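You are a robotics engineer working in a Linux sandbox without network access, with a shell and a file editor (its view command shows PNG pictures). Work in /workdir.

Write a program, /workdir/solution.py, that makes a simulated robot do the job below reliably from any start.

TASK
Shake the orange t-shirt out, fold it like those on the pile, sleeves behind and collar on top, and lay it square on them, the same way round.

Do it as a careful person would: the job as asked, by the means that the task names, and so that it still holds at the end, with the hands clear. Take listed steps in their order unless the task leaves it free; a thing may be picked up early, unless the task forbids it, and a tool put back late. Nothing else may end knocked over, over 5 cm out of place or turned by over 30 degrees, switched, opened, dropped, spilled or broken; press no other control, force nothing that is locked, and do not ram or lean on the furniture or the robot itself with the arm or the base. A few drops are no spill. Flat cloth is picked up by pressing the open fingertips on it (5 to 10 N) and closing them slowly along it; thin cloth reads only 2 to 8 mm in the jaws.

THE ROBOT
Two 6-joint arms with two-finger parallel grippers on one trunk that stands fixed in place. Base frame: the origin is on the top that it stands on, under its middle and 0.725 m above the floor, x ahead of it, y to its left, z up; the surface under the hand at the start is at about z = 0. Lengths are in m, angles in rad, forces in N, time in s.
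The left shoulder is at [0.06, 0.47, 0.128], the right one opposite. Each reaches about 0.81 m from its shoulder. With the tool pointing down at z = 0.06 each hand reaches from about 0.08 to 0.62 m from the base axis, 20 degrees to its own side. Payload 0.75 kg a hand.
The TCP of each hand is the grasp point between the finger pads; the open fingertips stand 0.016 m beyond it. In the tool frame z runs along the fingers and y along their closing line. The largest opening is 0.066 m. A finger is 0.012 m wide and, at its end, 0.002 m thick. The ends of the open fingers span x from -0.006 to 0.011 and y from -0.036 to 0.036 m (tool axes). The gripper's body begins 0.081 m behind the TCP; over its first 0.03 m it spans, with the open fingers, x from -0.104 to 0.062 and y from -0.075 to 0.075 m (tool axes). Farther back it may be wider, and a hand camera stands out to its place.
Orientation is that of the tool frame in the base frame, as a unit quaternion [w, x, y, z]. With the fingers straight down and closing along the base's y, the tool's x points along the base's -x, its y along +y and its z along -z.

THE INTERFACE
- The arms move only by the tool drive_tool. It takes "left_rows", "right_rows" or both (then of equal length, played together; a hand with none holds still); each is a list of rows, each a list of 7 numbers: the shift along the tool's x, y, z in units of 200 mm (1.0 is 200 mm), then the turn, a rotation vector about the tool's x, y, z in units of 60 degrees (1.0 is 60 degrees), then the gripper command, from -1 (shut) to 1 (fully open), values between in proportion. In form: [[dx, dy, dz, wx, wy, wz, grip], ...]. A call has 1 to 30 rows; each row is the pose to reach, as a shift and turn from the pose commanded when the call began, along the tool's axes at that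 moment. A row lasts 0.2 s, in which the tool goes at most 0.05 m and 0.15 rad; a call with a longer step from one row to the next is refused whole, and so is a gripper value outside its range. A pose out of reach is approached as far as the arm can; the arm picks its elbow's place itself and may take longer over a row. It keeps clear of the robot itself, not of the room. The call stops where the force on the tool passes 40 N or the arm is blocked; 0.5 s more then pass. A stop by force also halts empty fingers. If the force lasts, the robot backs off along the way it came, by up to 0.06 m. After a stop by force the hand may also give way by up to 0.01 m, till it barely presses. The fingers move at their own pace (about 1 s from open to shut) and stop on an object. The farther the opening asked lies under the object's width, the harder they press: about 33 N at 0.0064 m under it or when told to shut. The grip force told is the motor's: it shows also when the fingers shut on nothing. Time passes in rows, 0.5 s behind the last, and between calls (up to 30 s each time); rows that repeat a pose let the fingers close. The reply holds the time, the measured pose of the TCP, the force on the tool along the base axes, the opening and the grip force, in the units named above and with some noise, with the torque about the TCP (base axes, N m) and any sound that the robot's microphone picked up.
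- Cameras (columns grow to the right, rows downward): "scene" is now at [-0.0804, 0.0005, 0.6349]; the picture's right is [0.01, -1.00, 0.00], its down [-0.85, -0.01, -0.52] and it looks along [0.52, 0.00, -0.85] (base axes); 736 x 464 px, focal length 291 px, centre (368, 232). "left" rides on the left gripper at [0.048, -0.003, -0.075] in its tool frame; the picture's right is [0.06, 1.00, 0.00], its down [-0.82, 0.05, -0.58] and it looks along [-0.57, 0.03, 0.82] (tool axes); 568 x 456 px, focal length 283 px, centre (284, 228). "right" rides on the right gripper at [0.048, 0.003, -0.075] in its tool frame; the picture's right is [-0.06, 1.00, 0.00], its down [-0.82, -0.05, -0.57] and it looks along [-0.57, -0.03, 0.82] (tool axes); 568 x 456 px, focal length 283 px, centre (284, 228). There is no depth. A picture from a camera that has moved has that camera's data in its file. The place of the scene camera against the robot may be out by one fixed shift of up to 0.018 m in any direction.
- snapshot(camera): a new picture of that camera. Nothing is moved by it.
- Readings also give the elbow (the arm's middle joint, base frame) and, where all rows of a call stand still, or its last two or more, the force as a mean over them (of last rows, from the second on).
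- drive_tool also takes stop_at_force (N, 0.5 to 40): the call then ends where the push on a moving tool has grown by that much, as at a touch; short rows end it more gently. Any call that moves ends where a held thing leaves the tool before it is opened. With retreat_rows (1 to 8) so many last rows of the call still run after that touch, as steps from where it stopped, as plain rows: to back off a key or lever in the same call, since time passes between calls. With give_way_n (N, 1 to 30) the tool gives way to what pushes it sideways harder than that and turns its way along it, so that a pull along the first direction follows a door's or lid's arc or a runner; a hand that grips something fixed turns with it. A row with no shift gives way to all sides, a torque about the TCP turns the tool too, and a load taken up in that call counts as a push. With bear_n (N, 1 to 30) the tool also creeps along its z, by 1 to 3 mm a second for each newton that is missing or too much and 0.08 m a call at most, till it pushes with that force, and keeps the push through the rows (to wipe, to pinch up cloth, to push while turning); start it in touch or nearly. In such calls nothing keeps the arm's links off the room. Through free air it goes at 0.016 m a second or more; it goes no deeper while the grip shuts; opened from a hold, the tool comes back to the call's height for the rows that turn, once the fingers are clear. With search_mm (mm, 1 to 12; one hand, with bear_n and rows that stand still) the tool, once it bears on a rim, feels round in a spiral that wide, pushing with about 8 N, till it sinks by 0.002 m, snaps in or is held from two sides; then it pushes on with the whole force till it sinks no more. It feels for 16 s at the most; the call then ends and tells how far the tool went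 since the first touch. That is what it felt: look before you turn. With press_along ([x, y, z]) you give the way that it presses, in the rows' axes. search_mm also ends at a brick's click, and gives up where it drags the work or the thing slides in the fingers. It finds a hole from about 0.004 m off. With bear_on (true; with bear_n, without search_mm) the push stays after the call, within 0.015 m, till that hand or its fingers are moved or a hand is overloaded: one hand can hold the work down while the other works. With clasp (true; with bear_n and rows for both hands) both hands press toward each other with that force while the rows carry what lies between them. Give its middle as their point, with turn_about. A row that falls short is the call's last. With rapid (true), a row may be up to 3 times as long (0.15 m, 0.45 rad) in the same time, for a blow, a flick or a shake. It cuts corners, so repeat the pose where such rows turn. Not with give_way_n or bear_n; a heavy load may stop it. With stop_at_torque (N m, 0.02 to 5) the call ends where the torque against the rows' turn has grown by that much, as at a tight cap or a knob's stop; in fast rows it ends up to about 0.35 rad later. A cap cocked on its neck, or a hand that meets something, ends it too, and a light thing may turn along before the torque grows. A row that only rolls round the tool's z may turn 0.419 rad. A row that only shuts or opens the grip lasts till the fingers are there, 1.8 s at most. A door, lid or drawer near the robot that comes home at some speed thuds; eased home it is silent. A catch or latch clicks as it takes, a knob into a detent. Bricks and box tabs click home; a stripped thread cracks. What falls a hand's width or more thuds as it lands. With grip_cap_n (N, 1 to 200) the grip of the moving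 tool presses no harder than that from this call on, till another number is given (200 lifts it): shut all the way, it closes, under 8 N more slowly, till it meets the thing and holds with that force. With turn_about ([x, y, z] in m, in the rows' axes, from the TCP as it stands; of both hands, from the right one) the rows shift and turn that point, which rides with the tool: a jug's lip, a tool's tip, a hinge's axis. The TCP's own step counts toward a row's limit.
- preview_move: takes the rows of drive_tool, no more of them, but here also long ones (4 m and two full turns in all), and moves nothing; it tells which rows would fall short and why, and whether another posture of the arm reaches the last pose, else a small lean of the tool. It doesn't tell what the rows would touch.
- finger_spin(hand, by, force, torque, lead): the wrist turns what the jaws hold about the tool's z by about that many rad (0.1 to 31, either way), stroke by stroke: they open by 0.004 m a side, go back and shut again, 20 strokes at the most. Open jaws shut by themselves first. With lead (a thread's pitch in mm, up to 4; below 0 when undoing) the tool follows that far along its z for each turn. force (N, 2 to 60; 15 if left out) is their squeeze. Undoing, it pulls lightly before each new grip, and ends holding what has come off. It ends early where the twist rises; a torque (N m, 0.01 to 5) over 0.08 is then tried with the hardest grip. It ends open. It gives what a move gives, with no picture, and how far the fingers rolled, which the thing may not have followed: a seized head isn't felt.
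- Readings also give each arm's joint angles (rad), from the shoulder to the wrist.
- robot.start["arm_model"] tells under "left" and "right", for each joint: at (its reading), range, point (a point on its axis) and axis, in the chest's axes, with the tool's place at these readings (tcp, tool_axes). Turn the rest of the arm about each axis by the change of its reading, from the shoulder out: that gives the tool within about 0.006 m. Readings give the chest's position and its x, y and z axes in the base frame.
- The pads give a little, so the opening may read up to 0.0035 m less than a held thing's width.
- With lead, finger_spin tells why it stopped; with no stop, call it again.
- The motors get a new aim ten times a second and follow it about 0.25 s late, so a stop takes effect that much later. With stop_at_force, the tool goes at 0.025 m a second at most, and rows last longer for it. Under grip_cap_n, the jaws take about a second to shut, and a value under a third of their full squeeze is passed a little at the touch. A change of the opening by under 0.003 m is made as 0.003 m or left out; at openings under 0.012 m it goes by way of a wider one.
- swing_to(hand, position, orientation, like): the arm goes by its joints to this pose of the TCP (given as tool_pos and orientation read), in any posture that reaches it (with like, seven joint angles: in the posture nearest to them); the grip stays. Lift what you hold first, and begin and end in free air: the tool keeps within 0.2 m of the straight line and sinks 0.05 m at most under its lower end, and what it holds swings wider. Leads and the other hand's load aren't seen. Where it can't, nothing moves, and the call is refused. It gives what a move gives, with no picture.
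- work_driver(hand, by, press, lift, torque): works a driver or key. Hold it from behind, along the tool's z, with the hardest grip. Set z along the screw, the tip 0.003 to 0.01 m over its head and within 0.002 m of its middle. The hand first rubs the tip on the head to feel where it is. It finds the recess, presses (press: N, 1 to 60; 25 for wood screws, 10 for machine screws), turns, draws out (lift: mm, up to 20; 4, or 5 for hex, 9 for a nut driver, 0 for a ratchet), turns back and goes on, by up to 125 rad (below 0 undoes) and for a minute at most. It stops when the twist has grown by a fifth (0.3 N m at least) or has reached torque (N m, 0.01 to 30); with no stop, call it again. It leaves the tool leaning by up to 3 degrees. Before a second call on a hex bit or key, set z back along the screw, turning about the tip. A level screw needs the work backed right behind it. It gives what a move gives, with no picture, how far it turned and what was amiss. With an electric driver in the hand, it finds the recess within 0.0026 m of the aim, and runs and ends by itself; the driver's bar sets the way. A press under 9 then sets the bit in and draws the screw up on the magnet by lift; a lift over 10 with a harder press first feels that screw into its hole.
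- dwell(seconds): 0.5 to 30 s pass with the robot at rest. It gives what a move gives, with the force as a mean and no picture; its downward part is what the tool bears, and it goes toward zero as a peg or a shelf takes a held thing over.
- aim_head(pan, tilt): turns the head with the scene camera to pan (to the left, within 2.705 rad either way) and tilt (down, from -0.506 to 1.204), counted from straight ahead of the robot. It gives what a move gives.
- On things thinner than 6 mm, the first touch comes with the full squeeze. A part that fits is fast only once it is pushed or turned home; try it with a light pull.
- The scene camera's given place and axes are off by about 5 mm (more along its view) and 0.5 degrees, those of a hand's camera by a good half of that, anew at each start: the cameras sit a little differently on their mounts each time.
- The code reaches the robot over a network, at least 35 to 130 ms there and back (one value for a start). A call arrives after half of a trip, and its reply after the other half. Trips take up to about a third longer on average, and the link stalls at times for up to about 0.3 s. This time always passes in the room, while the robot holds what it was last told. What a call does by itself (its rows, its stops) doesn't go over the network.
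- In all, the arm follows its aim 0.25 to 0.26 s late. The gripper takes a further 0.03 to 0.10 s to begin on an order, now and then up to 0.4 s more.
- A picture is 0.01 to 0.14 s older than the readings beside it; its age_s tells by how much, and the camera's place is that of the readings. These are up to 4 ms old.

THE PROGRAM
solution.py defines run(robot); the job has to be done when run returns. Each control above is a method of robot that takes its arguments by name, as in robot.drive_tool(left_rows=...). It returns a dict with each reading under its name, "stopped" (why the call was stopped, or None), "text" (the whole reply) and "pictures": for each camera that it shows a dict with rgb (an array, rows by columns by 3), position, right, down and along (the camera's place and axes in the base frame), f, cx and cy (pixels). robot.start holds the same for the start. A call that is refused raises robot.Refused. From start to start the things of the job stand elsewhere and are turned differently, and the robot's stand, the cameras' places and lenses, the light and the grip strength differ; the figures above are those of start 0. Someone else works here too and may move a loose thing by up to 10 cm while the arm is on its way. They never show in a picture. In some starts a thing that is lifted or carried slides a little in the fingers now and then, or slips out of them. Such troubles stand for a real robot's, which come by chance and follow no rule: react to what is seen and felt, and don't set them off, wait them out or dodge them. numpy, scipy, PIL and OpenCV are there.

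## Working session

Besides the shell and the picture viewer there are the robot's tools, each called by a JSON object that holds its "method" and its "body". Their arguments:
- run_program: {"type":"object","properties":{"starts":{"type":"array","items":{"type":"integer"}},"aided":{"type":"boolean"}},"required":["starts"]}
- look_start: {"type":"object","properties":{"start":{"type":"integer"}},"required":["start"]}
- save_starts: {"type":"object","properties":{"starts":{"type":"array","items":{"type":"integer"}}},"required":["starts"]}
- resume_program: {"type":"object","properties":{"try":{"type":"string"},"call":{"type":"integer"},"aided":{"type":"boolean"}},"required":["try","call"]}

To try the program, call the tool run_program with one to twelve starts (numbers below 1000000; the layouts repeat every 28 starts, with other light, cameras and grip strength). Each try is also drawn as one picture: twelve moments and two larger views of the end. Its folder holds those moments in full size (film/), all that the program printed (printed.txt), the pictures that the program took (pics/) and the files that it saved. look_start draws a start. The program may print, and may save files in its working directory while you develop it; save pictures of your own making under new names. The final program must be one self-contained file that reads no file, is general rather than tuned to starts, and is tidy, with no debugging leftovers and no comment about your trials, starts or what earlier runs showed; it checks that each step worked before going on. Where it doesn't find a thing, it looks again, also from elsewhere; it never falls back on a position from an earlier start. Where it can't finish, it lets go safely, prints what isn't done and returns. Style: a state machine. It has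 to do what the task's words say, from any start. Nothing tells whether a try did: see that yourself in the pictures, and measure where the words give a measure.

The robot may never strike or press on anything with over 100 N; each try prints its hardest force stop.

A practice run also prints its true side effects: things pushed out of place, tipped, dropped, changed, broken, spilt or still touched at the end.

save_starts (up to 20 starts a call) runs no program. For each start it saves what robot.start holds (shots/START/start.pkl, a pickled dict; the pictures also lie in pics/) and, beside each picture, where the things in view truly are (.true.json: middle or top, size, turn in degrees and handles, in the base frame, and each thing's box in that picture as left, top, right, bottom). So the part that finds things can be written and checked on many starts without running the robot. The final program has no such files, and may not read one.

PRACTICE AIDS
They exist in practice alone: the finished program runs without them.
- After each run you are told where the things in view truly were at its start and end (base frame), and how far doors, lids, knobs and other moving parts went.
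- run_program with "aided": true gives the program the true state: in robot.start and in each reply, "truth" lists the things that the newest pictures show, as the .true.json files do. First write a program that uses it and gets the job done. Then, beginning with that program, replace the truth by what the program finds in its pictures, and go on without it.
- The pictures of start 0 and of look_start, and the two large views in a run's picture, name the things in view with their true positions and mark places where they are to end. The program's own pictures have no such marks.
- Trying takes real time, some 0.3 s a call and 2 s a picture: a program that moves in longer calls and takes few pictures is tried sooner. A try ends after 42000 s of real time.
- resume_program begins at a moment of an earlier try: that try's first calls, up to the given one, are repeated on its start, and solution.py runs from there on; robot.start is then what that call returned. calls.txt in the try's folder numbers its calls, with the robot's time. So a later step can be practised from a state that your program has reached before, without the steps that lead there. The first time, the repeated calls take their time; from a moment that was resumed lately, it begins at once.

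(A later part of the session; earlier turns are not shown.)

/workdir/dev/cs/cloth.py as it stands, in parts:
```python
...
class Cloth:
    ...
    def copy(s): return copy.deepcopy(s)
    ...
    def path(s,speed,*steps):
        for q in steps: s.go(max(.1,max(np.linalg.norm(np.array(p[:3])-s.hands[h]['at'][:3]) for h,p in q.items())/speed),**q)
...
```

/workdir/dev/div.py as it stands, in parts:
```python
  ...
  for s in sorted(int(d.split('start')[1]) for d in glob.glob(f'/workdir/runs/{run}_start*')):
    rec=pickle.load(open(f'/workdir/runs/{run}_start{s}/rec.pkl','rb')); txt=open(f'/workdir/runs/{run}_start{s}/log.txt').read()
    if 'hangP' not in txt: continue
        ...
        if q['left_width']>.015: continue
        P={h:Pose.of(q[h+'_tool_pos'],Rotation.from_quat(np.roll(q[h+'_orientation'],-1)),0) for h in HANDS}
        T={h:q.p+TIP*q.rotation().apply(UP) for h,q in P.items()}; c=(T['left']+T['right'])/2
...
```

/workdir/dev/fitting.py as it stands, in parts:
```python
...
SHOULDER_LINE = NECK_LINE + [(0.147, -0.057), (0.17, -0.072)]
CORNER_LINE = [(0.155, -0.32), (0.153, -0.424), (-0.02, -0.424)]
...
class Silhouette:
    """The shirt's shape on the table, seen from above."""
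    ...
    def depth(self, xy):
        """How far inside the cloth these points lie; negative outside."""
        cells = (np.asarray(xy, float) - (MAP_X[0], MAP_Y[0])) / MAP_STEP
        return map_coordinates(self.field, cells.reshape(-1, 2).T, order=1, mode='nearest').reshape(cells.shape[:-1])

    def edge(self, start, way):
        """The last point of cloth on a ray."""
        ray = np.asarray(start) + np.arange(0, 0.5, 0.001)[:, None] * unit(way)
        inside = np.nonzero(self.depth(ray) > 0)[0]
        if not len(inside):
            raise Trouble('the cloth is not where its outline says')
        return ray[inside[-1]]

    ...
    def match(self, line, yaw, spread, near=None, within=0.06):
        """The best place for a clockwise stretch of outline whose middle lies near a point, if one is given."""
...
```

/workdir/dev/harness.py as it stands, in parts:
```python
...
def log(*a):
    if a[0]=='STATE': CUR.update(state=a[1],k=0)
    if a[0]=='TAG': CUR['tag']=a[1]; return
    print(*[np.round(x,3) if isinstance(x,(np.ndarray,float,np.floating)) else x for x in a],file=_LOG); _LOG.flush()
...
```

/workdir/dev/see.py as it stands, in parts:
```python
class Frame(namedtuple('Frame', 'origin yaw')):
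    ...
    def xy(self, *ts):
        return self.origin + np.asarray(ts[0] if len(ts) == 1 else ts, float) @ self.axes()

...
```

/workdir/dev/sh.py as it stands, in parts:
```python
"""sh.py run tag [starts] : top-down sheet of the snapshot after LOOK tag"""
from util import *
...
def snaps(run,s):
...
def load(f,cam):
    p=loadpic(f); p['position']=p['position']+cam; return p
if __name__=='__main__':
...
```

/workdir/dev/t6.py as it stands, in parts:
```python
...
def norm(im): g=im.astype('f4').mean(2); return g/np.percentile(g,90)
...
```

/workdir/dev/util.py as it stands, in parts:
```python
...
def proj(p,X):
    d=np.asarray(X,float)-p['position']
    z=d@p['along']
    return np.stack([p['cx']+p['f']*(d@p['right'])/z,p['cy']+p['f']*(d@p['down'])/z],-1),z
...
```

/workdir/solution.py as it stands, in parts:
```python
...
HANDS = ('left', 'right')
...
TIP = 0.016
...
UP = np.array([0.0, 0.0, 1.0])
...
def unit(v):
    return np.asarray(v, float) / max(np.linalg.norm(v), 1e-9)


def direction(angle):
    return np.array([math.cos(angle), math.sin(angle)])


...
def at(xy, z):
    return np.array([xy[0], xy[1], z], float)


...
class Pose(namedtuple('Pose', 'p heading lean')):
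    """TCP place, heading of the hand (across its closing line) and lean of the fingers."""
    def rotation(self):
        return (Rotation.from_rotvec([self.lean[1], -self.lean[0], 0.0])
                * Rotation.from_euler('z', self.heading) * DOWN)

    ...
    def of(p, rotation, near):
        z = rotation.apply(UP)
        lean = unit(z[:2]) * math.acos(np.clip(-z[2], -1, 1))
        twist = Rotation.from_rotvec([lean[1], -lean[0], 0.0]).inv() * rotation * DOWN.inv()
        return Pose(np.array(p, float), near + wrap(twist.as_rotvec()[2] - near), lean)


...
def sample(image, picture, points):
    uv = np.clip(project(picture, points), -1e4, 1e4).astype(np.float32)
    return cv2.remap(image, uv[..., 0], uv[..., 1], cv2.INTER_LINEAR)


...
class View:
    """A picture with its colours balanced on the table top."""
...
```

```bash
cd /workdir/dev; cat > ov.py <<'EOF'
"""ov.py run tag starts hand: the read hand drawn over the scene picture"""
from sh import *
exec(open('lib.py').read())
run,tag,S,hand=sys.argv[1:5]; ims=[]
for s in map(int,S.split(',')):
    L,cam=snaps(run,s); rec=pickle.load(open(f'/workdir/runs/{run}_start{s}/rec.pkl','rb')); last={}; Q=[]
    for r in rec:
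        last.update(r[3])
        if r[0]=='snapshot' and r[1]['camera']=='scene': Q.append(dict(last))
    k=[i for i,l in enumerate(L) if l[0]==tag]
    if not k: continue
    k=k[-1]; p=load(L[k][1],cam); q=Q[k]; Z=4
    im=cv2.resize(cv2.cvtColor(p['rgb'],cv2.COLOR_RGB2BGR),None,fx=Z,fy=Z,interpolation=cv2.INTER_CUBIC); im=(255*(im/np.percentile(im,90)).clip(0,1)**.6).astype('u1')
    cs=[]
    for h in (HANDS if hand=='both' else [hand]):
        P=np.array(q[h+'_tool_pos']); Rr=Rotation.from_quat(np.roll(q[h+'_orientation'],-1))
        for line in ([(0,0,.016),(0,0,-.081)],[(0,-.075,-.085),(0,.075,-.085)],[(-.104,0,-.1),(.062,0,-.1)]):
            uv=proj(p,P+Rr.apply(line))[0]*Z; cv2.line(im,*[tuple(map(int,u)) for u in uv],(0,255,0),1)
        c=proj(p,P+Rr.apply((0,0,.016)))[0]*Z; cv2.circle(im,tuple(map(int,c)),3,(0,255,255),-1); cs.append(c)
        print(s,h,P.round(3),Pose.of(P,Rr,0)[1:])
    c=np.mean(cs,0).astype(int); W=int(os.environ.get('W',200)); im=np.pad(im,((W,W),(W,W),(0,0)))[c[1]:c[1]+2*W,c[0]:c[0]+2*W].copy(); cv2.putText(im,str(s),(10,30),0,1,(255,0,255),2); ims.append(im)
cols=int(os.environ.get('COLS',4))
while len(ims)%cols: ims.append(ims[0]*0)
cv2.imwrite('o.png',np.vstack([np.hstack(ims[i:i+cols]) for i in range(0,len(ims),cols)]))
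EOF
python3 ov.py 019 fold_sides 0,1,2,3,5,6,8,9 right; cp o.png o1.png; W=230 python3 ov.py 019 drape 0,2,3,5,6,8,9 both >/dev/null
```

```text
0 right [ 0.064 -0.152  0.03 ] (np.float64(1.088193196077004), array([0.37885598, 0.13267785]))
1 right [ 0.063 -0.152  0.03 ] (np.float64(1.088193196077004), array([0.37536484, 0.14233835]))
2 right [ 0.064 -0.15   0.031] (np.float64(1.0825887813720616), array([0.37729411, 0.1305066 ]))
3 right [ 0.062 -0.149  0.03 ] (np.float64(1.0825887813720616), array([0.37999697, 0.1297979 ]))
5 right [ 0.062 -0.15   0.031] (np.float64(1.0853900166665902), array([0.37723867, 0.1310793 ]))
6 right [ 0.063 -0.151  0.029] (np.float64(1.0871370902896142), array([0.37654219, 0.13581785]))
8 right [ 0.061 -0.149  0.031] (np.float64(1.0825887813720616), array([0.37832098, 0.12877745]))
9 right [ 0.062 -0.146  0.033] (np.float64(1.0853900166665902), array([0.37723867, 0.1310793 ]))
```

View /workdir/dev/o1.png

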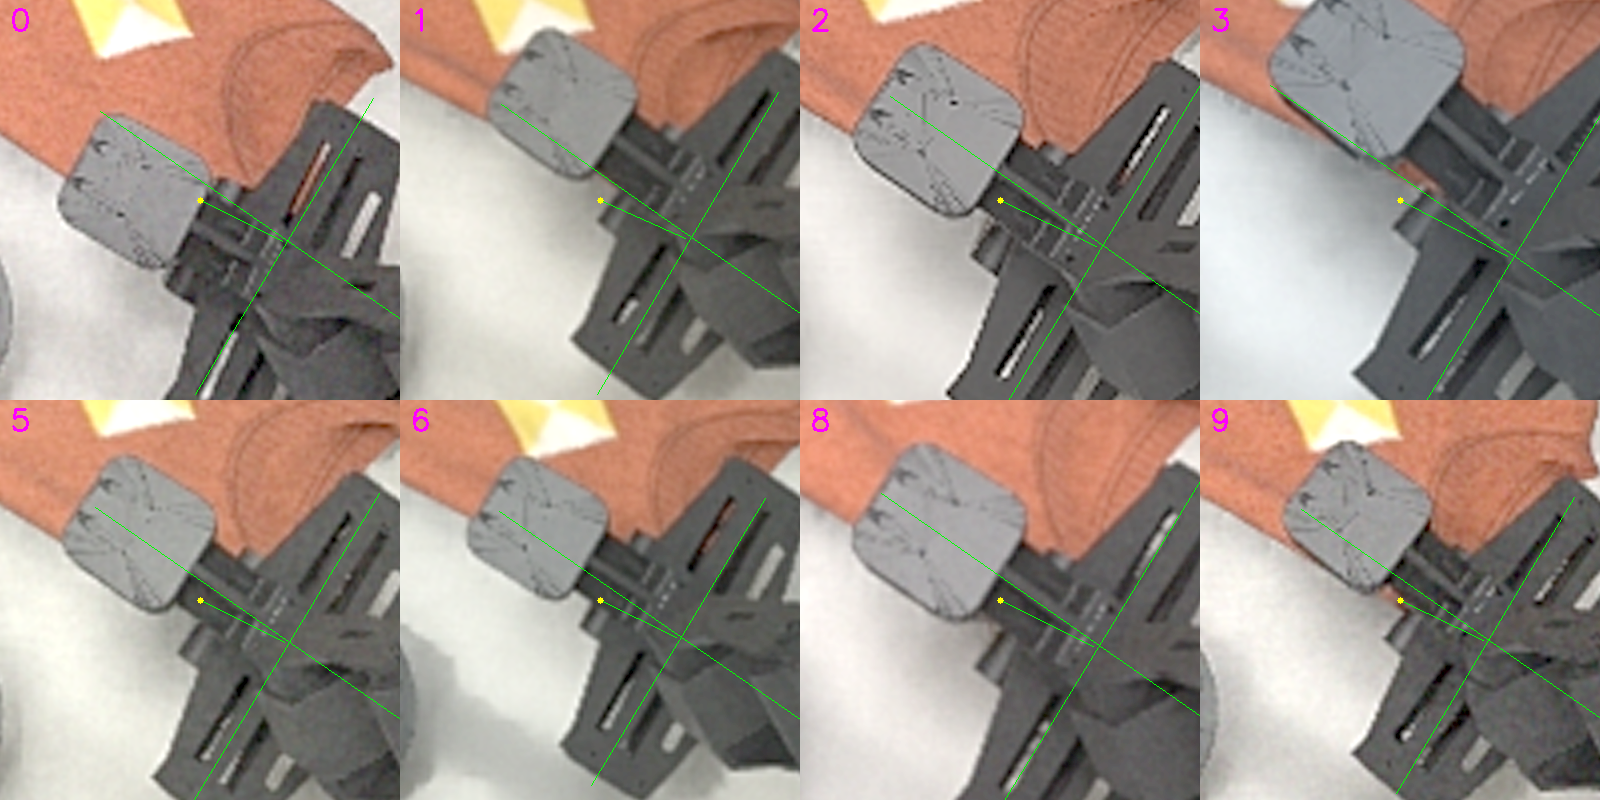

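View /workdir/dev/o.png

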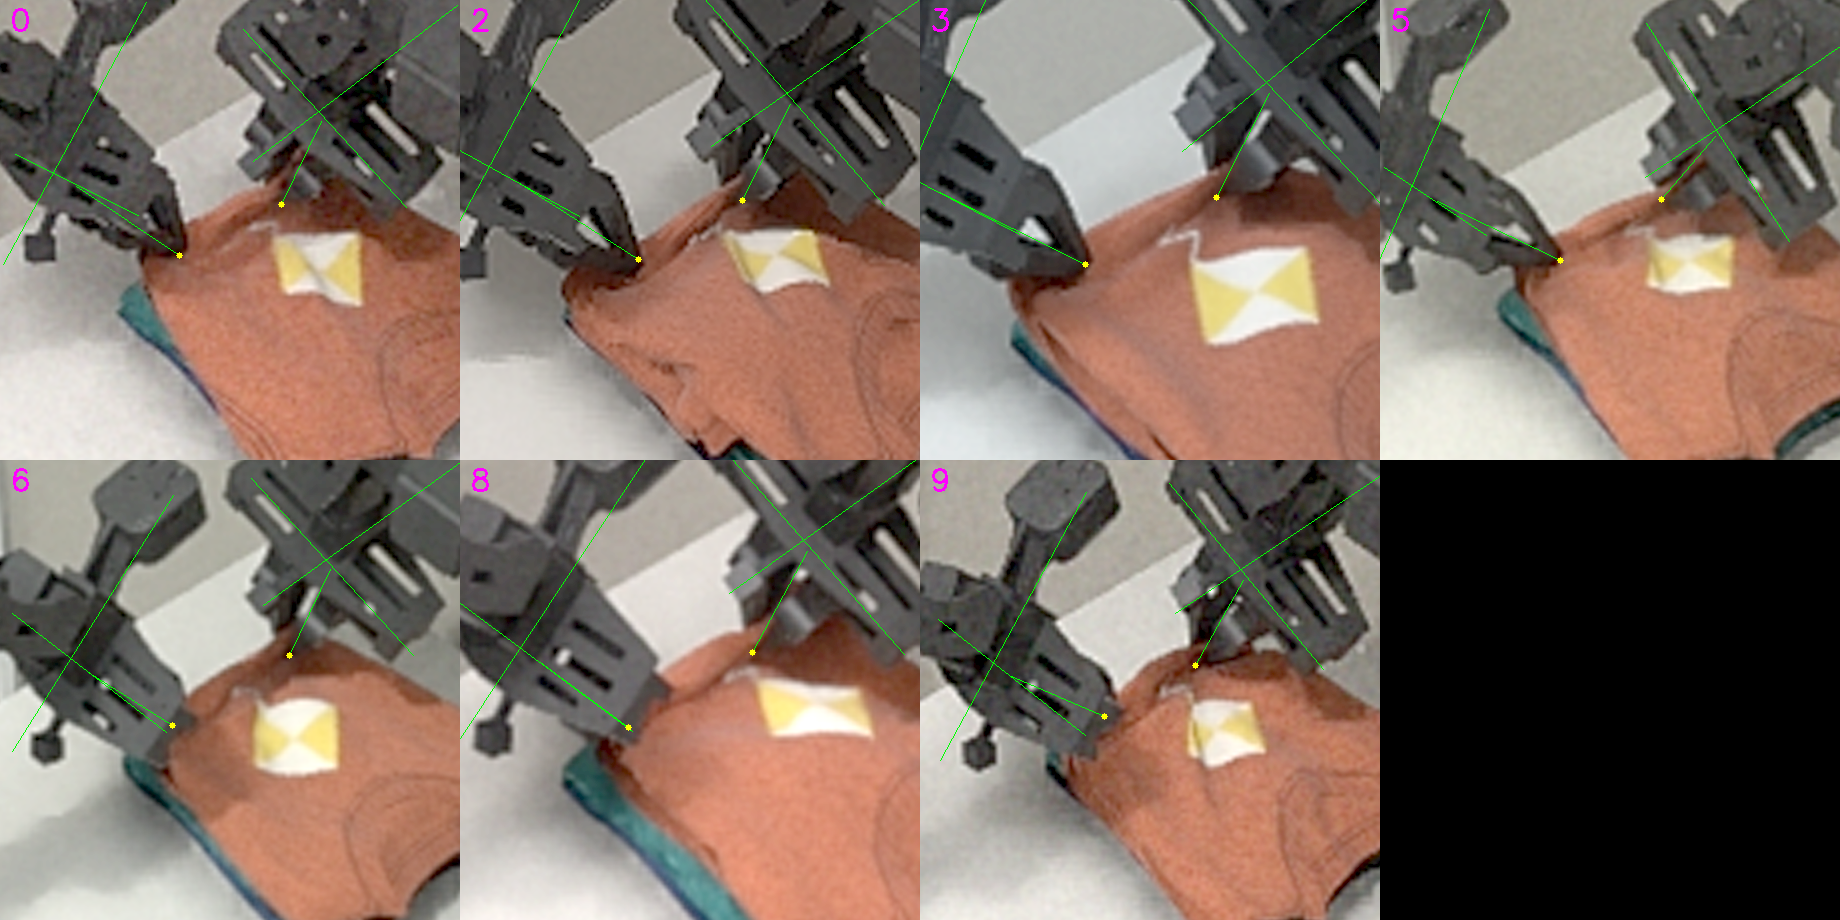

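```bash
cd /workdir/dev; cat > lag.py <<'EOF'
import pickle,numpy as np,math,sys,glob,re
exec(open('/workdir/dev/lib.py').read())
run=sys.argv[1]; a=math.radians(46); A=np.array([[math.sin(a),-math.cos(a),0],[math.cos(a),math.sin(a),0],[0,0,1]])
for s in sorted(int(d.split('start')[1]) for d in glob.glob(f'/workdir/runs/{run}_start*')):
    rec=pickle.load(open(f'/workdir/runs/{run}_start{s}/rec.pkl','rb')); txt=open(f'/workdir/runs/{run}_start{s}/log.txt').read()
    if 'hangP' not in txt: continue
    k=max(i for i,r in enumerate(rec) if 'bear_n' in r[1])
    for h in HANDS:
        out=[]
        for i in range(k+1,len(rec)-1):
            if rec[i][0]=='drive_tool' and rec[i][3][h+'_width']<.015: out.append((1e3*A@(np.array(rec[i][3][h+'_tool_pos'])-rec[i+1][2][h][0])).round().astype(int).tolist())
        print(s,h[0],out[:6])
EOF
python3 lag.py 019; python3 - <<'EOF'
import pickle,glob,numpy as np
for d in sorted(glob.glob('/workdir/runs/01[3-9]_start*')):
    try: rec=pickle.load(open(d+'/rec.pkl','rb'))
    except Exception: continue
    T=[np.array(x['centre']) for r in rec for x in (r[3].get('truth') or []) if 'teal' in x['name']]
    if T and np.ptp(T,axis=0).max()>.006: print(d,'teal',T[0],T[-1])
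EOF
grep -B12 -A12 TROUBLE ../runs/019_start11/log.txt | head -30 | cut -c1-200
```

```text
0 l [[-1, 3, -16], [-3, 2, -10], [-3, 3, -10], [-2, 3, -8], [-1, 4, -1]]
0 r [[-5, -4, -8], [-9, -3, 2], [-6, -7, -3], [-3, -7, -5], [-2, -9, -6]]
2 l [[0, 4, -14], [-3, 3, -10], [-3, 4, -10], [-2, 4, -16], [0, 4, -1], [0, 0, 0]]
2 r [[-5, -3, -7], [-10, 1, -1], [-9, -3, -4], [-9, -5, -6], [-8, -4, -2], [-10, 4, -13]]
3 l [[-1, 5, -18], [-3, -1, -7], [-5, 2, -11], [-2, 2, -17], [-3, 3, -1]]
3 r [[-9, -5, -7], [-10, -3, 4], [-7, -4, -3], [-8, -5, -4], [-8, -5, -3]]
5 l [[-2, -1, -17], [-7, 1, -11], [-3, 3, -23], [-1, 2, -8], [-3, 0, -3]]
5 r [[0, -6, -9], [-3, -5, 4], [-2, -8, -2], [-2, -11, -5], [0, -8, -5]]
6 l [[-3, 1, -11], [-5, -2, -10], [-3, -1, -8], [-2, 1, -19], [-4, -1, -11]]
6 r [[-5, -8, -9], [-4, -4, -6], [-2, -8, -6], [-1, -8, -8], [1, -10, -7]]
8 l [[-2, -1, -13], [-4, -3, -12], [-5, -1, -11], [-3, -1, -3], [-4, 0, -2]]
8 r [[-6, -4, -7], [-5, -5, 3], [-3, -6, -2], [-1, -6, -4], [0, -6, -3]]
9 l [[-3, -3, -20], [-1, -6, -15], [-5, -7, -14], [-4, -5, -23], [-5, -6, -17], [0, 0, 0]]
9 r [[-5, -5, -8], [-6, -5, 4], [-4, -8, -2], [-6, -9, -4], [-4, -8, -2], [-6, 0, -12]]
LOOK find_tips3
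  #19 snap scene [[0.21, -0.263, 0.001], [0.161, -0.07, 0.002], [0.237, -0.073, 0.001], [0.205, -0.284, 0.318]] [0.246, -0.256, 0.087] 0.22
  #20 t=35.0 (1022s) n=6 rapid | l [0.18, -0.006, 0.077] F[-1.3, 10.6, -1.5] w0.04 
  #21 t=36.0 (1048s) n=2 | l [0.182, -0.012, 0.023] F[-0.8, -0.8, 4.8] w0.04 
  #22 t=43.8 (1203s) n=9 bear_n | l [0.176, -0.012, 0.022] F[-3.2, 0.4, 9.7] w0.0 
PINCH left [ 0.18  -0.012  0.025] [ 0.176 -0.012  0.022] 0.0
  #23 t=45.7 (1238s) n=6 | l [0.184, -0.009, 0.024] F[-0.4, -1.2, 3.4] w0.0475 
  #24 t=48.9 (1313s) n=9 bear_n | l [0.176, -0.014, 0.021] F[-1.6, -1.2, 9.3] w0.0 
PINCH again left [ 0.18  -0.012  0.025] [ 0.176 -0.014  0.021] 0.0
  #25 t=50.7 (1350s) n=6 | l [0.185, -0.007, 0.022] F[-0.2, -0.6, 4.6] w0.0482 
  #26 t=60.0 (1602s) n=9 bear_n | l [0.177, -0.013, 0.021] F[-2.4, 3.3, 10.1] w0.0005 
PINCH again left [ 0.18  -0.012  0.025] [ 0.177 -0.013  0.021] 0.0
TROUBLE the left hand holds nothing
LOOK trouble
  #27 snap scene [[0.211, -0.266, 0.002], [0.164, -0.075, 0.001], [0.237, -0.074, 0.001], [0.205, -0.286, 0.317]] [0.25, -0.258, 0.086] 0.21
STATE recover
  #28 t=64.4 (1708s) n=10 rapid | l [0.2, 0.401, 0.241] F[2.6, -4.3, 4.2] w0.0403 
STATE find_tips
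  #29 t=67.0 (1762s) n=9 rapid | l [0.2, 0.401, 0.241] F[1.5, -4.0, 3.1] w0.0403 | r [0.209, 0.041, 0.572] F[-2.5, -10.3, -12.9] w0.0029 
  #30 t=69.4 (1819s) n=5 rapid | r [0.211, 0.04, 0.572] F[-2.1, -10.2, -12.8] w0.0029 
LOOK find_tips
  #31 snap scene [[0.309, 0.047, 0.242], [0.176, 0.057, 0.078], [0.231, 0.061, 0.117], [0.218, 0.054, 0.549]] [0.265, 0.085, 0.354] 0.13
LENGTH 0.587
  #32 t=72.4 (1886s) n=11 rapid | r [0.213, -0.268, 0.334] F[3.2, 6.7, 4.4] w0.0029 
LOOK find_tips1
--
  #85 t=180.6 (4208s) n=3 rapid | l [0.237, 0.18, 0.375] F[6.2, -6.4, 6.4] w0.0024 | r [0.059, -0.145, 0.375] F[-0.7, 7.6, 5.8] w0.003 
  #86 t=183.2 (4238s) n=9 | l [0.415, 0.083, 0.204] F[-11.8, 9.5, -4.8] w0.0024 | r [0.247, -0.245, 0.197] F[-0.2, 0.5, 3.9] w0.003 
  #87 t=185.6 (4270s) n=9 | l [0.23, 0.182, 0.028] F[4.3, -7.2, -2.0] w0.0024 | r [0.064, -0.15, 0.032] F[2.5, -6.1, 1.8] w0.003 
LOOK fold_sides
```

```bash
cd /workdir/dev; python3 - <<'EOF'
import pickle,glob,numpy as np
for s in range(12):
    rec=pickle.load(open(f'/workdir/runs/019_start{s}/rec.pkl','rb')); t=0; out=[]; other=0
    for r in rec:
        c=r[3].get('clock',t)
        if 'bear_n' in r[1]: out.append(('LR' if 'left_rows' in r[1] and 'right_rows' in r[1] else 'L' if 'left_rows' in r[1] else 'R')+f"{c-t:.1f}")
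        t=c
    print(s,out,t)
EOF
awk '{print}' ../runs/019_start3/log.txt | grep -E "^  #.*t=|STATE" | cut -c1-40 | tr '\n' ' '; RES=0.0012 COLS=6 BOX="(0.05,0.35),(-0.2,0.15)" python3 sh.py 019 find_tips3 all
```

```text
0 ['R3.6', 'L7.8', 'L3.0', 'L7.8', 'R7.8', 'LR8.3'] 158.3
1 ['R7.8', 'L3.6', 'L3.7', 'L3.1', 'R4.0'] 118.2
2 ['R3.4', 'L7.8', 'L8.4', 'L3.6', 'R7.7', 'LR8.2'] 173.7
3 ['R7.8', 'L8.4', 'L3.4', 'L7.8', 'R7.7', 'LR8.4'] 149.8
4 ['R3.6', 'L7.7', 'L3.9', 'L3.6'] 108.7
5 ['R3.7', 'L8.4', 'L8.0', 'L4.2', 'R7.7', 'LR12.8'] 146.6
6 ['R7.8', 'L8.2', 'L3.4', 'R3.6', 'LR9.2'] 134.9
7 ['R8.0', 'L8.0', 'L7.8', 'L8.4', 'R3.8'] 149.7
8 ['R8.0', 'L3.4', 'L7.8', 'L3.2', 'R7.8', 'LR9.0', 'LR8.0'] 168.9
9 ['R3.2', 'L4.3', 'L3.5', 'L4.1', 'R3.5', 'LR8.3'] 163.6
10 ['R3.2', 'L7.8', 'L3.2', 'L8.2'] 118.7
11 ['R7.8', 'L7.8', 'L3.2', 'L9.3', 'L8.0', 'R3.6', 'L3.2', 'L8.2', 'R8.1'] 189.2
STATE survey STATE pick_up   #4 t=3.3 (12s) n=4 rapid | l [0.124, 0   #5 t=4.3 (53s) n=2 | l [0.124, 0.149,    #6 t=9.9 (349s) n=1 | l [0.123, 0.15,  STATE find_tips   #7 t=12.3 (422s) n=7 rapid | l [0.206,   #8 t=14.6 (472s) n=5 rapid | l [0.209,   #10 t=16.9 (527s) n=8 rapid | l [0.212   #12 t=19.1 (589s) n=7 rapid | r [0.155   #13 t=20.1 (615s) n=2 | r [0.156, 0.10   #14 t=27.9 (841s) n=9 bear_n | r [0.14   #15 t=30.9 (931s) n=9 rapid | l [0.199   #16 t=33.5 (1054s) n=5 rapid | r [0.21   #18 t=36.4 (1125s) n=11 rapid | r [0.2   #20 t=38.4 (1169s) n=6 rapid | l [0.16   #21 t=39.4 (1192s) n=2 | l [0.163, -0.   #22 t=47.8 (1392s) n=9 bear_n | l [0.1 STATE spread   #23 t=49.8 (1436s) n=7 rapid | l [0.29   #24 t=51.7 (1479s) n=5 rapid | l [0.29   #26 t=54.7 (1581s) n=11 rapid | l [0.1 STATE take_sleeve   #28 t=57.9 (1680s) n=10 rapid | l [0.1   #30 t=59.4 (1725s) n=4 rapid | l [0.27   #31 t=60.4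 (1753s) n=2 | l [0.278, 0.2   #32 t=63.8 (1858s) n=9 bear_n | l [0.2 STATE lay_by_sleeves   #33 t=65.8 (1916s) n=7 rapid | l [0.31   #34 t=67.8 (1962s) n=5 rapid | l [0.31   #35 t=70.2 (2021s) n=9 rapid | l [0.11 STATE take_hem   #37 t=71.9 (2065s) n=3 rapid | l [0.13   #39 t=74.1 (2107s) n=7 rapid | l [0.31   #40 t=75.1 (2125s) n=2 | l [0.321, 0.2   #41 t=82.9 (2328s) n=9 bear_n | l [0.3 STATE lay_by_diagonal   #42 t=85.1 (2389s) n=8 rapid | l [0.30   #43 t=88.0 (2447s) n=7 rapid | l [0.30   #44 t=89.4 (2474s) n=4 rapid | l [0.31   #45 t=91.5 (2513s) n=5 rapid | l [0.31   #47 t=92.8 (2536s) n=3 rapid | l [0.17   #48 t=95.8 (2598s) n=11 | l [0.466, 0. STATE take_shoulder   #50 t=98.6 (2655s) n=7 rapid | r [0.22   #52 t=100.4 (2694s) n=5 rapid | r [0.1   #53 t=101.4 (2712s) n=2 | r [0.166, -0   #54 t=109.1 (2942s) n=9 bear_n | r [0. STATE fold_sides   #55 t=111.1 (2992s) n=7 rapid | l [0.3   #56 t=114.2 (3053s) n=7 rapid | l [0.3   #57 t=115.3 (3080s) n=3 rapid | l [0.2   #58 t=117.7 (3137s) n=9 | l [0.416, 0.   #59 t=120.1 (3202s) n=9 | l [0.232, 0.   #61 t=123.5 (3242s) n=12 rapid | l [0. STATE take_strip   #63 t=126.0 (3249s) n=6 rapid | l [0.1   #64 t=127.0 (3257s) n=2 | l [0.166, 0.   #65 t=135.4 (3514s) n=9 bear_n | l [0.   #66 t=137.3 (3576s) n=7 | l [0.167, 0. STATE drape   #68 t=139.6 (3642s) n=8 | l [0.338, -0   #70 t=141.3 (3692s) n=4 | l [0.393, -0   #71 t=142.7 (3743s) n=4 | l [0.454, -0   #72 t=144.1 (3800s) n=3 | l [0.501, -0   #74 t=147.8 (3870s) n=12 rapid | l [0. STATE inspect   #76 t=149.8 (3876s) n=5 rapid | l [0.3 
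```

View /workdir/dev/o.png

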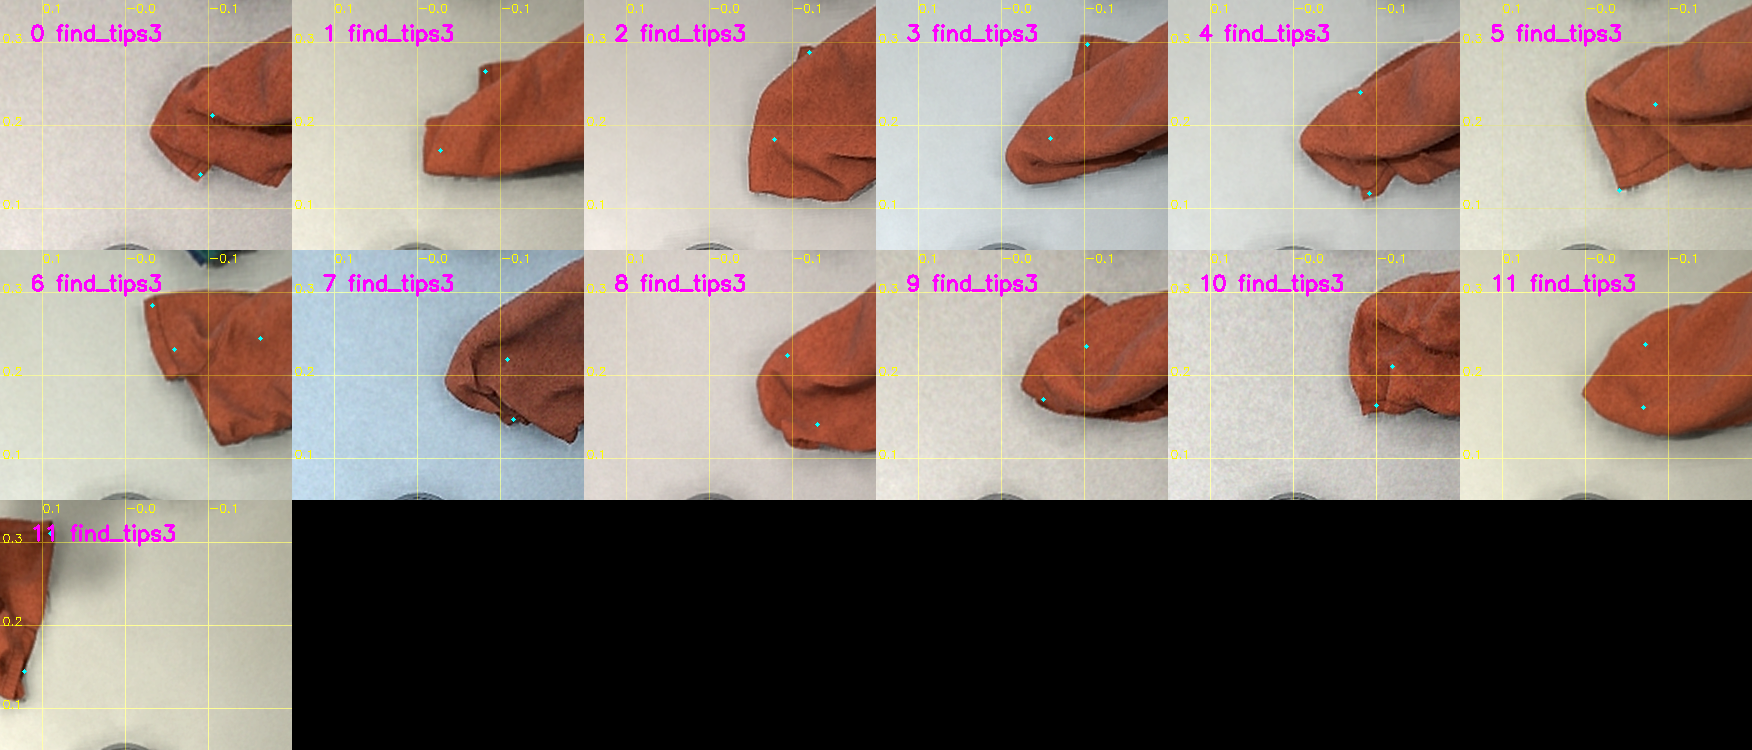

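```bash
cd /workdir/dev; for f in job lib see fitting; do cp $f.py ${f}_019.py; done
cat >> fitting.py <<'EOF'


def hand_error(picture, tips, shape):
    """How far the fingertips truly lie from where they are read, by the cloth's outline in the hand's camera."""
    r, g, b = cv2.split(cv2.GaussianBlur(picture['rgb'].astype(np.float32), (0, 0), 1.2))
    cloth = cv2.morphologyEx(((r - g) / (r + g + b + 20) > 0.15).astype(np.uint8), cv2.MORPH_OPEN, np.ones((5, 5)))
    table = (g > 0.5 * np.percentile(g, 97)) & (cloth == 0)
    outline = cloth - cv2.erode(cloth, np.ones((3, 3)))
    v, u = np.nonzero(outline * cv2.dilate(table.astype(np.uint8), np.ones((9, 9))))
    rays = picture['along'] + (np.outer(u + 0.5 - picture['cx'], picture['right'])
                               + np.outer(v + 0.5 - picture['cy'], picture['down'])) / picture['f']

    def hits(q):
        turn = Rotation.from_rotvec(q[3:])
        eye, ways = tips + q[:3] + turn.apply(picture['position'] - tips), turn.apply(rays)
        return eye[:2] + ways[:, :2] * (0.004 - eye[2]) / np.minimum(ways[:, 2:], -0.01)

    if len(rays) > 100:
        rays = rays[(np.linalg.norm(hits(np.zeros(6)) - tips[:2], axis=1) < 0.16) & (abs(shape.depth(hits(np.zeros(6)))) < 0.03)]
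    if len(rays) < 100:
        return np.zeros(2)
    likely = np.array([0.012, 0.012, 0.006, 0.06, 0.06, 0.06])
    q = np.zeros(6)
    for blur in (0.008, 0.002):
        q = least_squares(lambda q: np.append(np.arcsinh(shape.depth(hits(q)) / blur) * math.sqrt(40 / len(rays)), q / likely),
                          q, x_scale=likely, max_nfev=30).x
    fitting = np.mean(abs(shape.depth(hits(q))) < 0.003)
    log('SIGHT', 1e3 * q[:3], np.degrees(q[3:]), len(rays), fitting)  #dev
    return q[:2] * (fitting > 0.6 and np.linalg.norm(q[:2]) < 0.03)
EOF
cat > syn.py <<'EOF'
import os,sys; sys.path.insert(0,'/workdir/dev')
from sh import snaps,load
for f in('lib','see','fitting'): exec(open(f'/workdir/dev/{f}.py').read())
def log(*a): LAST[:]=a
LAST=[]; rng=np.random.default_rng(0); E=[]; ims=[]
fing=cv2.imread(sorted(__import__('glob').glob('/workdir/runs/019_start6/pics/*_left.png'))[-1]); fm=(fing.max(2)<70)&(np.arange(456)[:,None]>150); fm=cv2.morphologyEx(fm.astype('u1'),cv2.MORPH_OPEN,np.ones((9,9)))>0
BACK,HI=map(float,sys.argv[1:3])
for s in (0,1,2,3,5,6,8,9,11):
  L,cam=snaps('019',s)
  for tag in('take_shoulder','take_hem'):
    p=load([l for l in L if l[0]==tag][-1][1],cam); shape=Silhouette(View(p))
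    if tag=='take_hem':
        c,_=shape.match(CORNER_LINE,math.radians(200),math.radians(22),near=(0.31,0.25),within=0.09); way=direction(c.yaw); spot=shape.edge(c.xy(.074,-.35),-way)+.028*way; hd=c.yaw
    else:
        c,_=shape.match(SHOULDER_LINE,math.radians(212),math.radians(27),near=(0.165,-0.07),within=0.08); way=direction(c.yaw); spot=shape.edge(c.xy(.1,-.12),way)-.027*way; hd=c.yaw-math.pi
    for k in range(4):
        P=Pose(at(spot-BACK*direction(hd),.025+HI),hd,np.zeros(2)); Rr=P.rotation(); tips=P.p-TIP*UP
        def camera(Rr,tp): return dict(position=tp+Rr.apply([.048,.003,-.091]),right=Rr.apply(unit([-.06,1,0])),down=Rr.apply(unit([-.82,-.05,-.57])),along=Rr.apply(unit([-.57,-.03,.82])),f=283,cx=284,cy=228)
        e=rng.normal(0,[.009,.009,.003]); w=rng.normal(0,.05,3); T=camera(Rotation.from_rotvec(w)*Rr,tips+e)
        v,u=np.indices((456,568)); rays=T['along']+((u+.5-284)[...,None]*T['right']+(v+.5-228)[...,None]*T['down'])/283
        X=T['position']+rays*((.004-T['position'][2])/np.minimum(rays[...,2:],-.01)); im=sample(p['rgb'],p,X).astype('f4'); im[fm]=40
        pic=dict(camera(Rr,tips),rgb=np.clip(im+rng.normal(0,3,im.shape),0,255).astype('u1'))
        d=hand_error(pic,tips,shape); A=np.array([direction(hd-math.pi/2),direction(hd)]); E.append(1e3*A@(d-e[:2]))
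        if k==0: ims.append(cv2.resize(pic['rgb'][...,::-1],None,fx=.5,fy=.5))
        if abs(E[-1]).max()>6: print(s,tag,(1e3*e).round(),np.degrees(w).round(),E[-1].round(),[np.round(x,2) for x in LAST[1:]])
E=np.array(E).reshape(-1,2,4,2); print('rms (t,s) shoulder, hem',np.sqrt((E**2).mean((0,2))).round(1).tolist(),'mean',E.mean((0,2)).round(1).tolist())
cv2.imwrite('/workdir/dev/o.png',np.vstack([np.hstack(ims[i:i+6]) for i in (0,6,12)]))
EOF
for a in "0 0.03" "0.035 0.04" "0.02 0.05" "0.02 0.03"; do echo $a; python3 syn.py $a; done
```

```text
0 0.03
1 take_hem [-4.  2.  1.] [ 5.  1. -7.] [ 7. -5.] [array([-2.44, 10.84,  0.79]), array([ 0.96,  0.52, -5.81]), np.int64(537), np.float64(1.0)]
6 take_hem [ 11. -23.  -2.] [1. 2. 1.] [ 7. -4.] [array([ 11.97, -14.74,  -1.51]), array([-1.5 ,  0.91,  1.49]), np.int64(627), np.float64(1.0)]
9 take_hem [ 13. -20.  -1.] [ 4. -2.  2.] [ 9. -5.] [array([15.08, -9.96, -1.29]), array([-0.17, -0.05,  2.7 ]), np.int64(677), np.float64(1.0)]
9 take_hem [  4. -11.   2.] [ 5. -2. -0.] [ 9. -6.] [array([ 5.8 , -1.  ,  1.71]), array([0.6 , 0.29, 0.24]), np.int64(635), np.float64(1.0)]
rms (t,s) shoulder, hem [[2.0, 1.8], [3.9, 3.8]] mean [[-0.4, 1.2], [2.1, -3.7]]
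0.035 0.04
1 take_hem [-4.  2.  1.] [ 5.  1. -7.] [ 8. -6.] [array([-1.59, 12.46,  0.67]), array([ 0.54,  1.32, -5.04]), np.int64(517), np.float64(1.0)]
2 take_hem [ 11. -15.   5.] [2. 1. 2.] [ 7. -3.] [array([11.29, -7.29,  0.51]), array([0.47, 1.29, 3.  ]), np.int64(561), np.float64(1.0)]
3 take_hem [-16.   1.  -5.] [ 0.  1. -7.] [ 1. -6.] [array([-10.44,   5.18,  -0.19]), array([-0.92,  1.01, -6.7 ]), np.int64(581), np.float64(1.0)]
9 take_hem [ 13. -20.  -1.] [ 4. -2.  2.] [ 9. -5.] [array([ 14.63, -10.2 ,  -3.27]), array([ 0.6 , -0.85,  3.33]), np.int64(321), np.float64(1.0)]
9 take_hem [  4. -11.   2.] [ 5. -2. -0.] [10. -5.] [array([ 4.73, -0.34, -1.16]), array([ 0.96, -0.58,  1.01]), np.int64(510), np.float64(1.0)]
11 take_hem [27.  2.  1.] [ 1. -0.  2.] [ 7. 26.] [array([-4.49,  6.63, -0.21]), array([2.04, 0.14, 0.45]), np.int64(596), np.float64(1.0)]
11 take_hem [-14.  -9.   3.] [ 4.  2. -2.] [ 7. -5.] [array([-11.51,  -0.79,   1.81]), array([ 1.44,  2.5 , -0.97]), np.int64(636), np.float64(1.0)]
rms (t,s) shoulder, hem [[1.9, 1.6], [4.3, 6.0]] mean [[-0.5, 0.9], [1.7, -3.1]]
0.02 0.05
1 take_hem [-4.  2.  1.] [ 5.  1. -7.] [ 7. -6.] [array([-1.09, 11.8 ,  1.1 ]), array([ 0.85,  1.28, -5.56]), np.int64(534), np.float64(1.0)]
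2 take_hem [ 11. -15.   5.] [2. 1. 2.] [ 8. -4.] [array([11.4 , -6.24,  0.86]), array([0.05, 0.89, 2.92]), np.int64(639), np.float64(1.0)]
6 take_hem [ 11. -23.  -2.] [1. 2. 1.] [ 8. -3.] [array([ 10.33, -14.23,  -1.82]), array([-1.08, -0.45,  1.85]), np.int64(572), np.float64(1.0)]
9 take_hem [ 13. -20.  -1.] [ 4. -2.  2.] [ 9. -6.] [array([15.41, -9.17, -1.95]), array([-0.07, -0.82,  3.11]), np.int64(562), np.float64(1.0)]
9 take_hem [  4. -11.   2.] [ 5. -2. -0.] [10. -6.] [array([5.69, 0.13, 0.5 ]), array([ 0.59, -0.69,  0.77]), np.int64(595), np.float64(1.0)]
11 take_hem [27.  2.  1.] [ 1. -0.  2.] [7. 0.] [array([24.54,  9.16, -3.03]), array([ 0.7 , -2.28,  0.87]), np.int64(106), np.float64(1.0)]
11 take_hem [-14.  -9.   3.] [ 4.  2. -2.] [ 7. -5.] [array([-11.23,  -0.33,   2.87]), array([ 1.21,  2.31, -1.14]), np.int64(636), np.float64(1.0)]
rms (t,s) shoulder, hem [[1.9, 1.5], [4.5, 4.0]] mean [[-0.4, 0.6], [1.7, -3.8]]
0.02 0.03
1 take_hem [-4.  2.  1.] [ 5.  1. -7.] [ 7. -6.] [array([-1.39, 11.17,  1.92]), array([ 0.18,  1.19, -5.19]), np.int64(554), np.float64(1.0)]
2 take_hem [ 11. -15.   5.] [2. 1. 2.] [ 8. -2.] [array([10.02, -6.74, -0.88]), array([0.72, 0.87, 2.75]), np.int64(681), np.float64(1.0)]
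6 take_hem [ 11. -23.  -2.] [1. 2. 1.] [ 7. -3.] [array([ 11.34, -14.92,  -1.74]), array([-1.  , -0.41,  1.95]), np.int64(585), np.float64(1.0)]
9 take_hem [ 13. -20.  -1.] [ 4. -2.  2.] [ 8. -5.] [array([ 14.99, -10.5 ,  -2.01]), array([ 0.1 , -0.43,  3.17]), np.int64(583), np.float64(1.0)]
9 take_hem [  4. -11.   2.] [ 5. -2. -0.] [ 9. -5.] [array([ 4.86, -0.93,  0.35]), array([ 0.56, -0.61,  0.89]), np.int64(594), np.float64(1.0)]
11 take_hem [27.  2.  1.] [ 1. -0.  2.] [ 7. 26.] [array([-4.77,  7.57,  0.07]), array([1.23, 0.  , 0.59]), np.int64(650), np.float64(1.0)]
11 take_hem [-14.  -9.   3.] [ 4.  2. -2.] [ 6. -5.] [array([-11.34,  -1.51,   3.68]), array([ 1.2 ,  2.09, -1.11]), np.int64(636), np.float64(1.0)]
rms (t,s) shoulder, hem [[1.9, 1.4], [4.1, 5.9]] mean [[-0.3, 1.0], [1.8, -3.0]]
```

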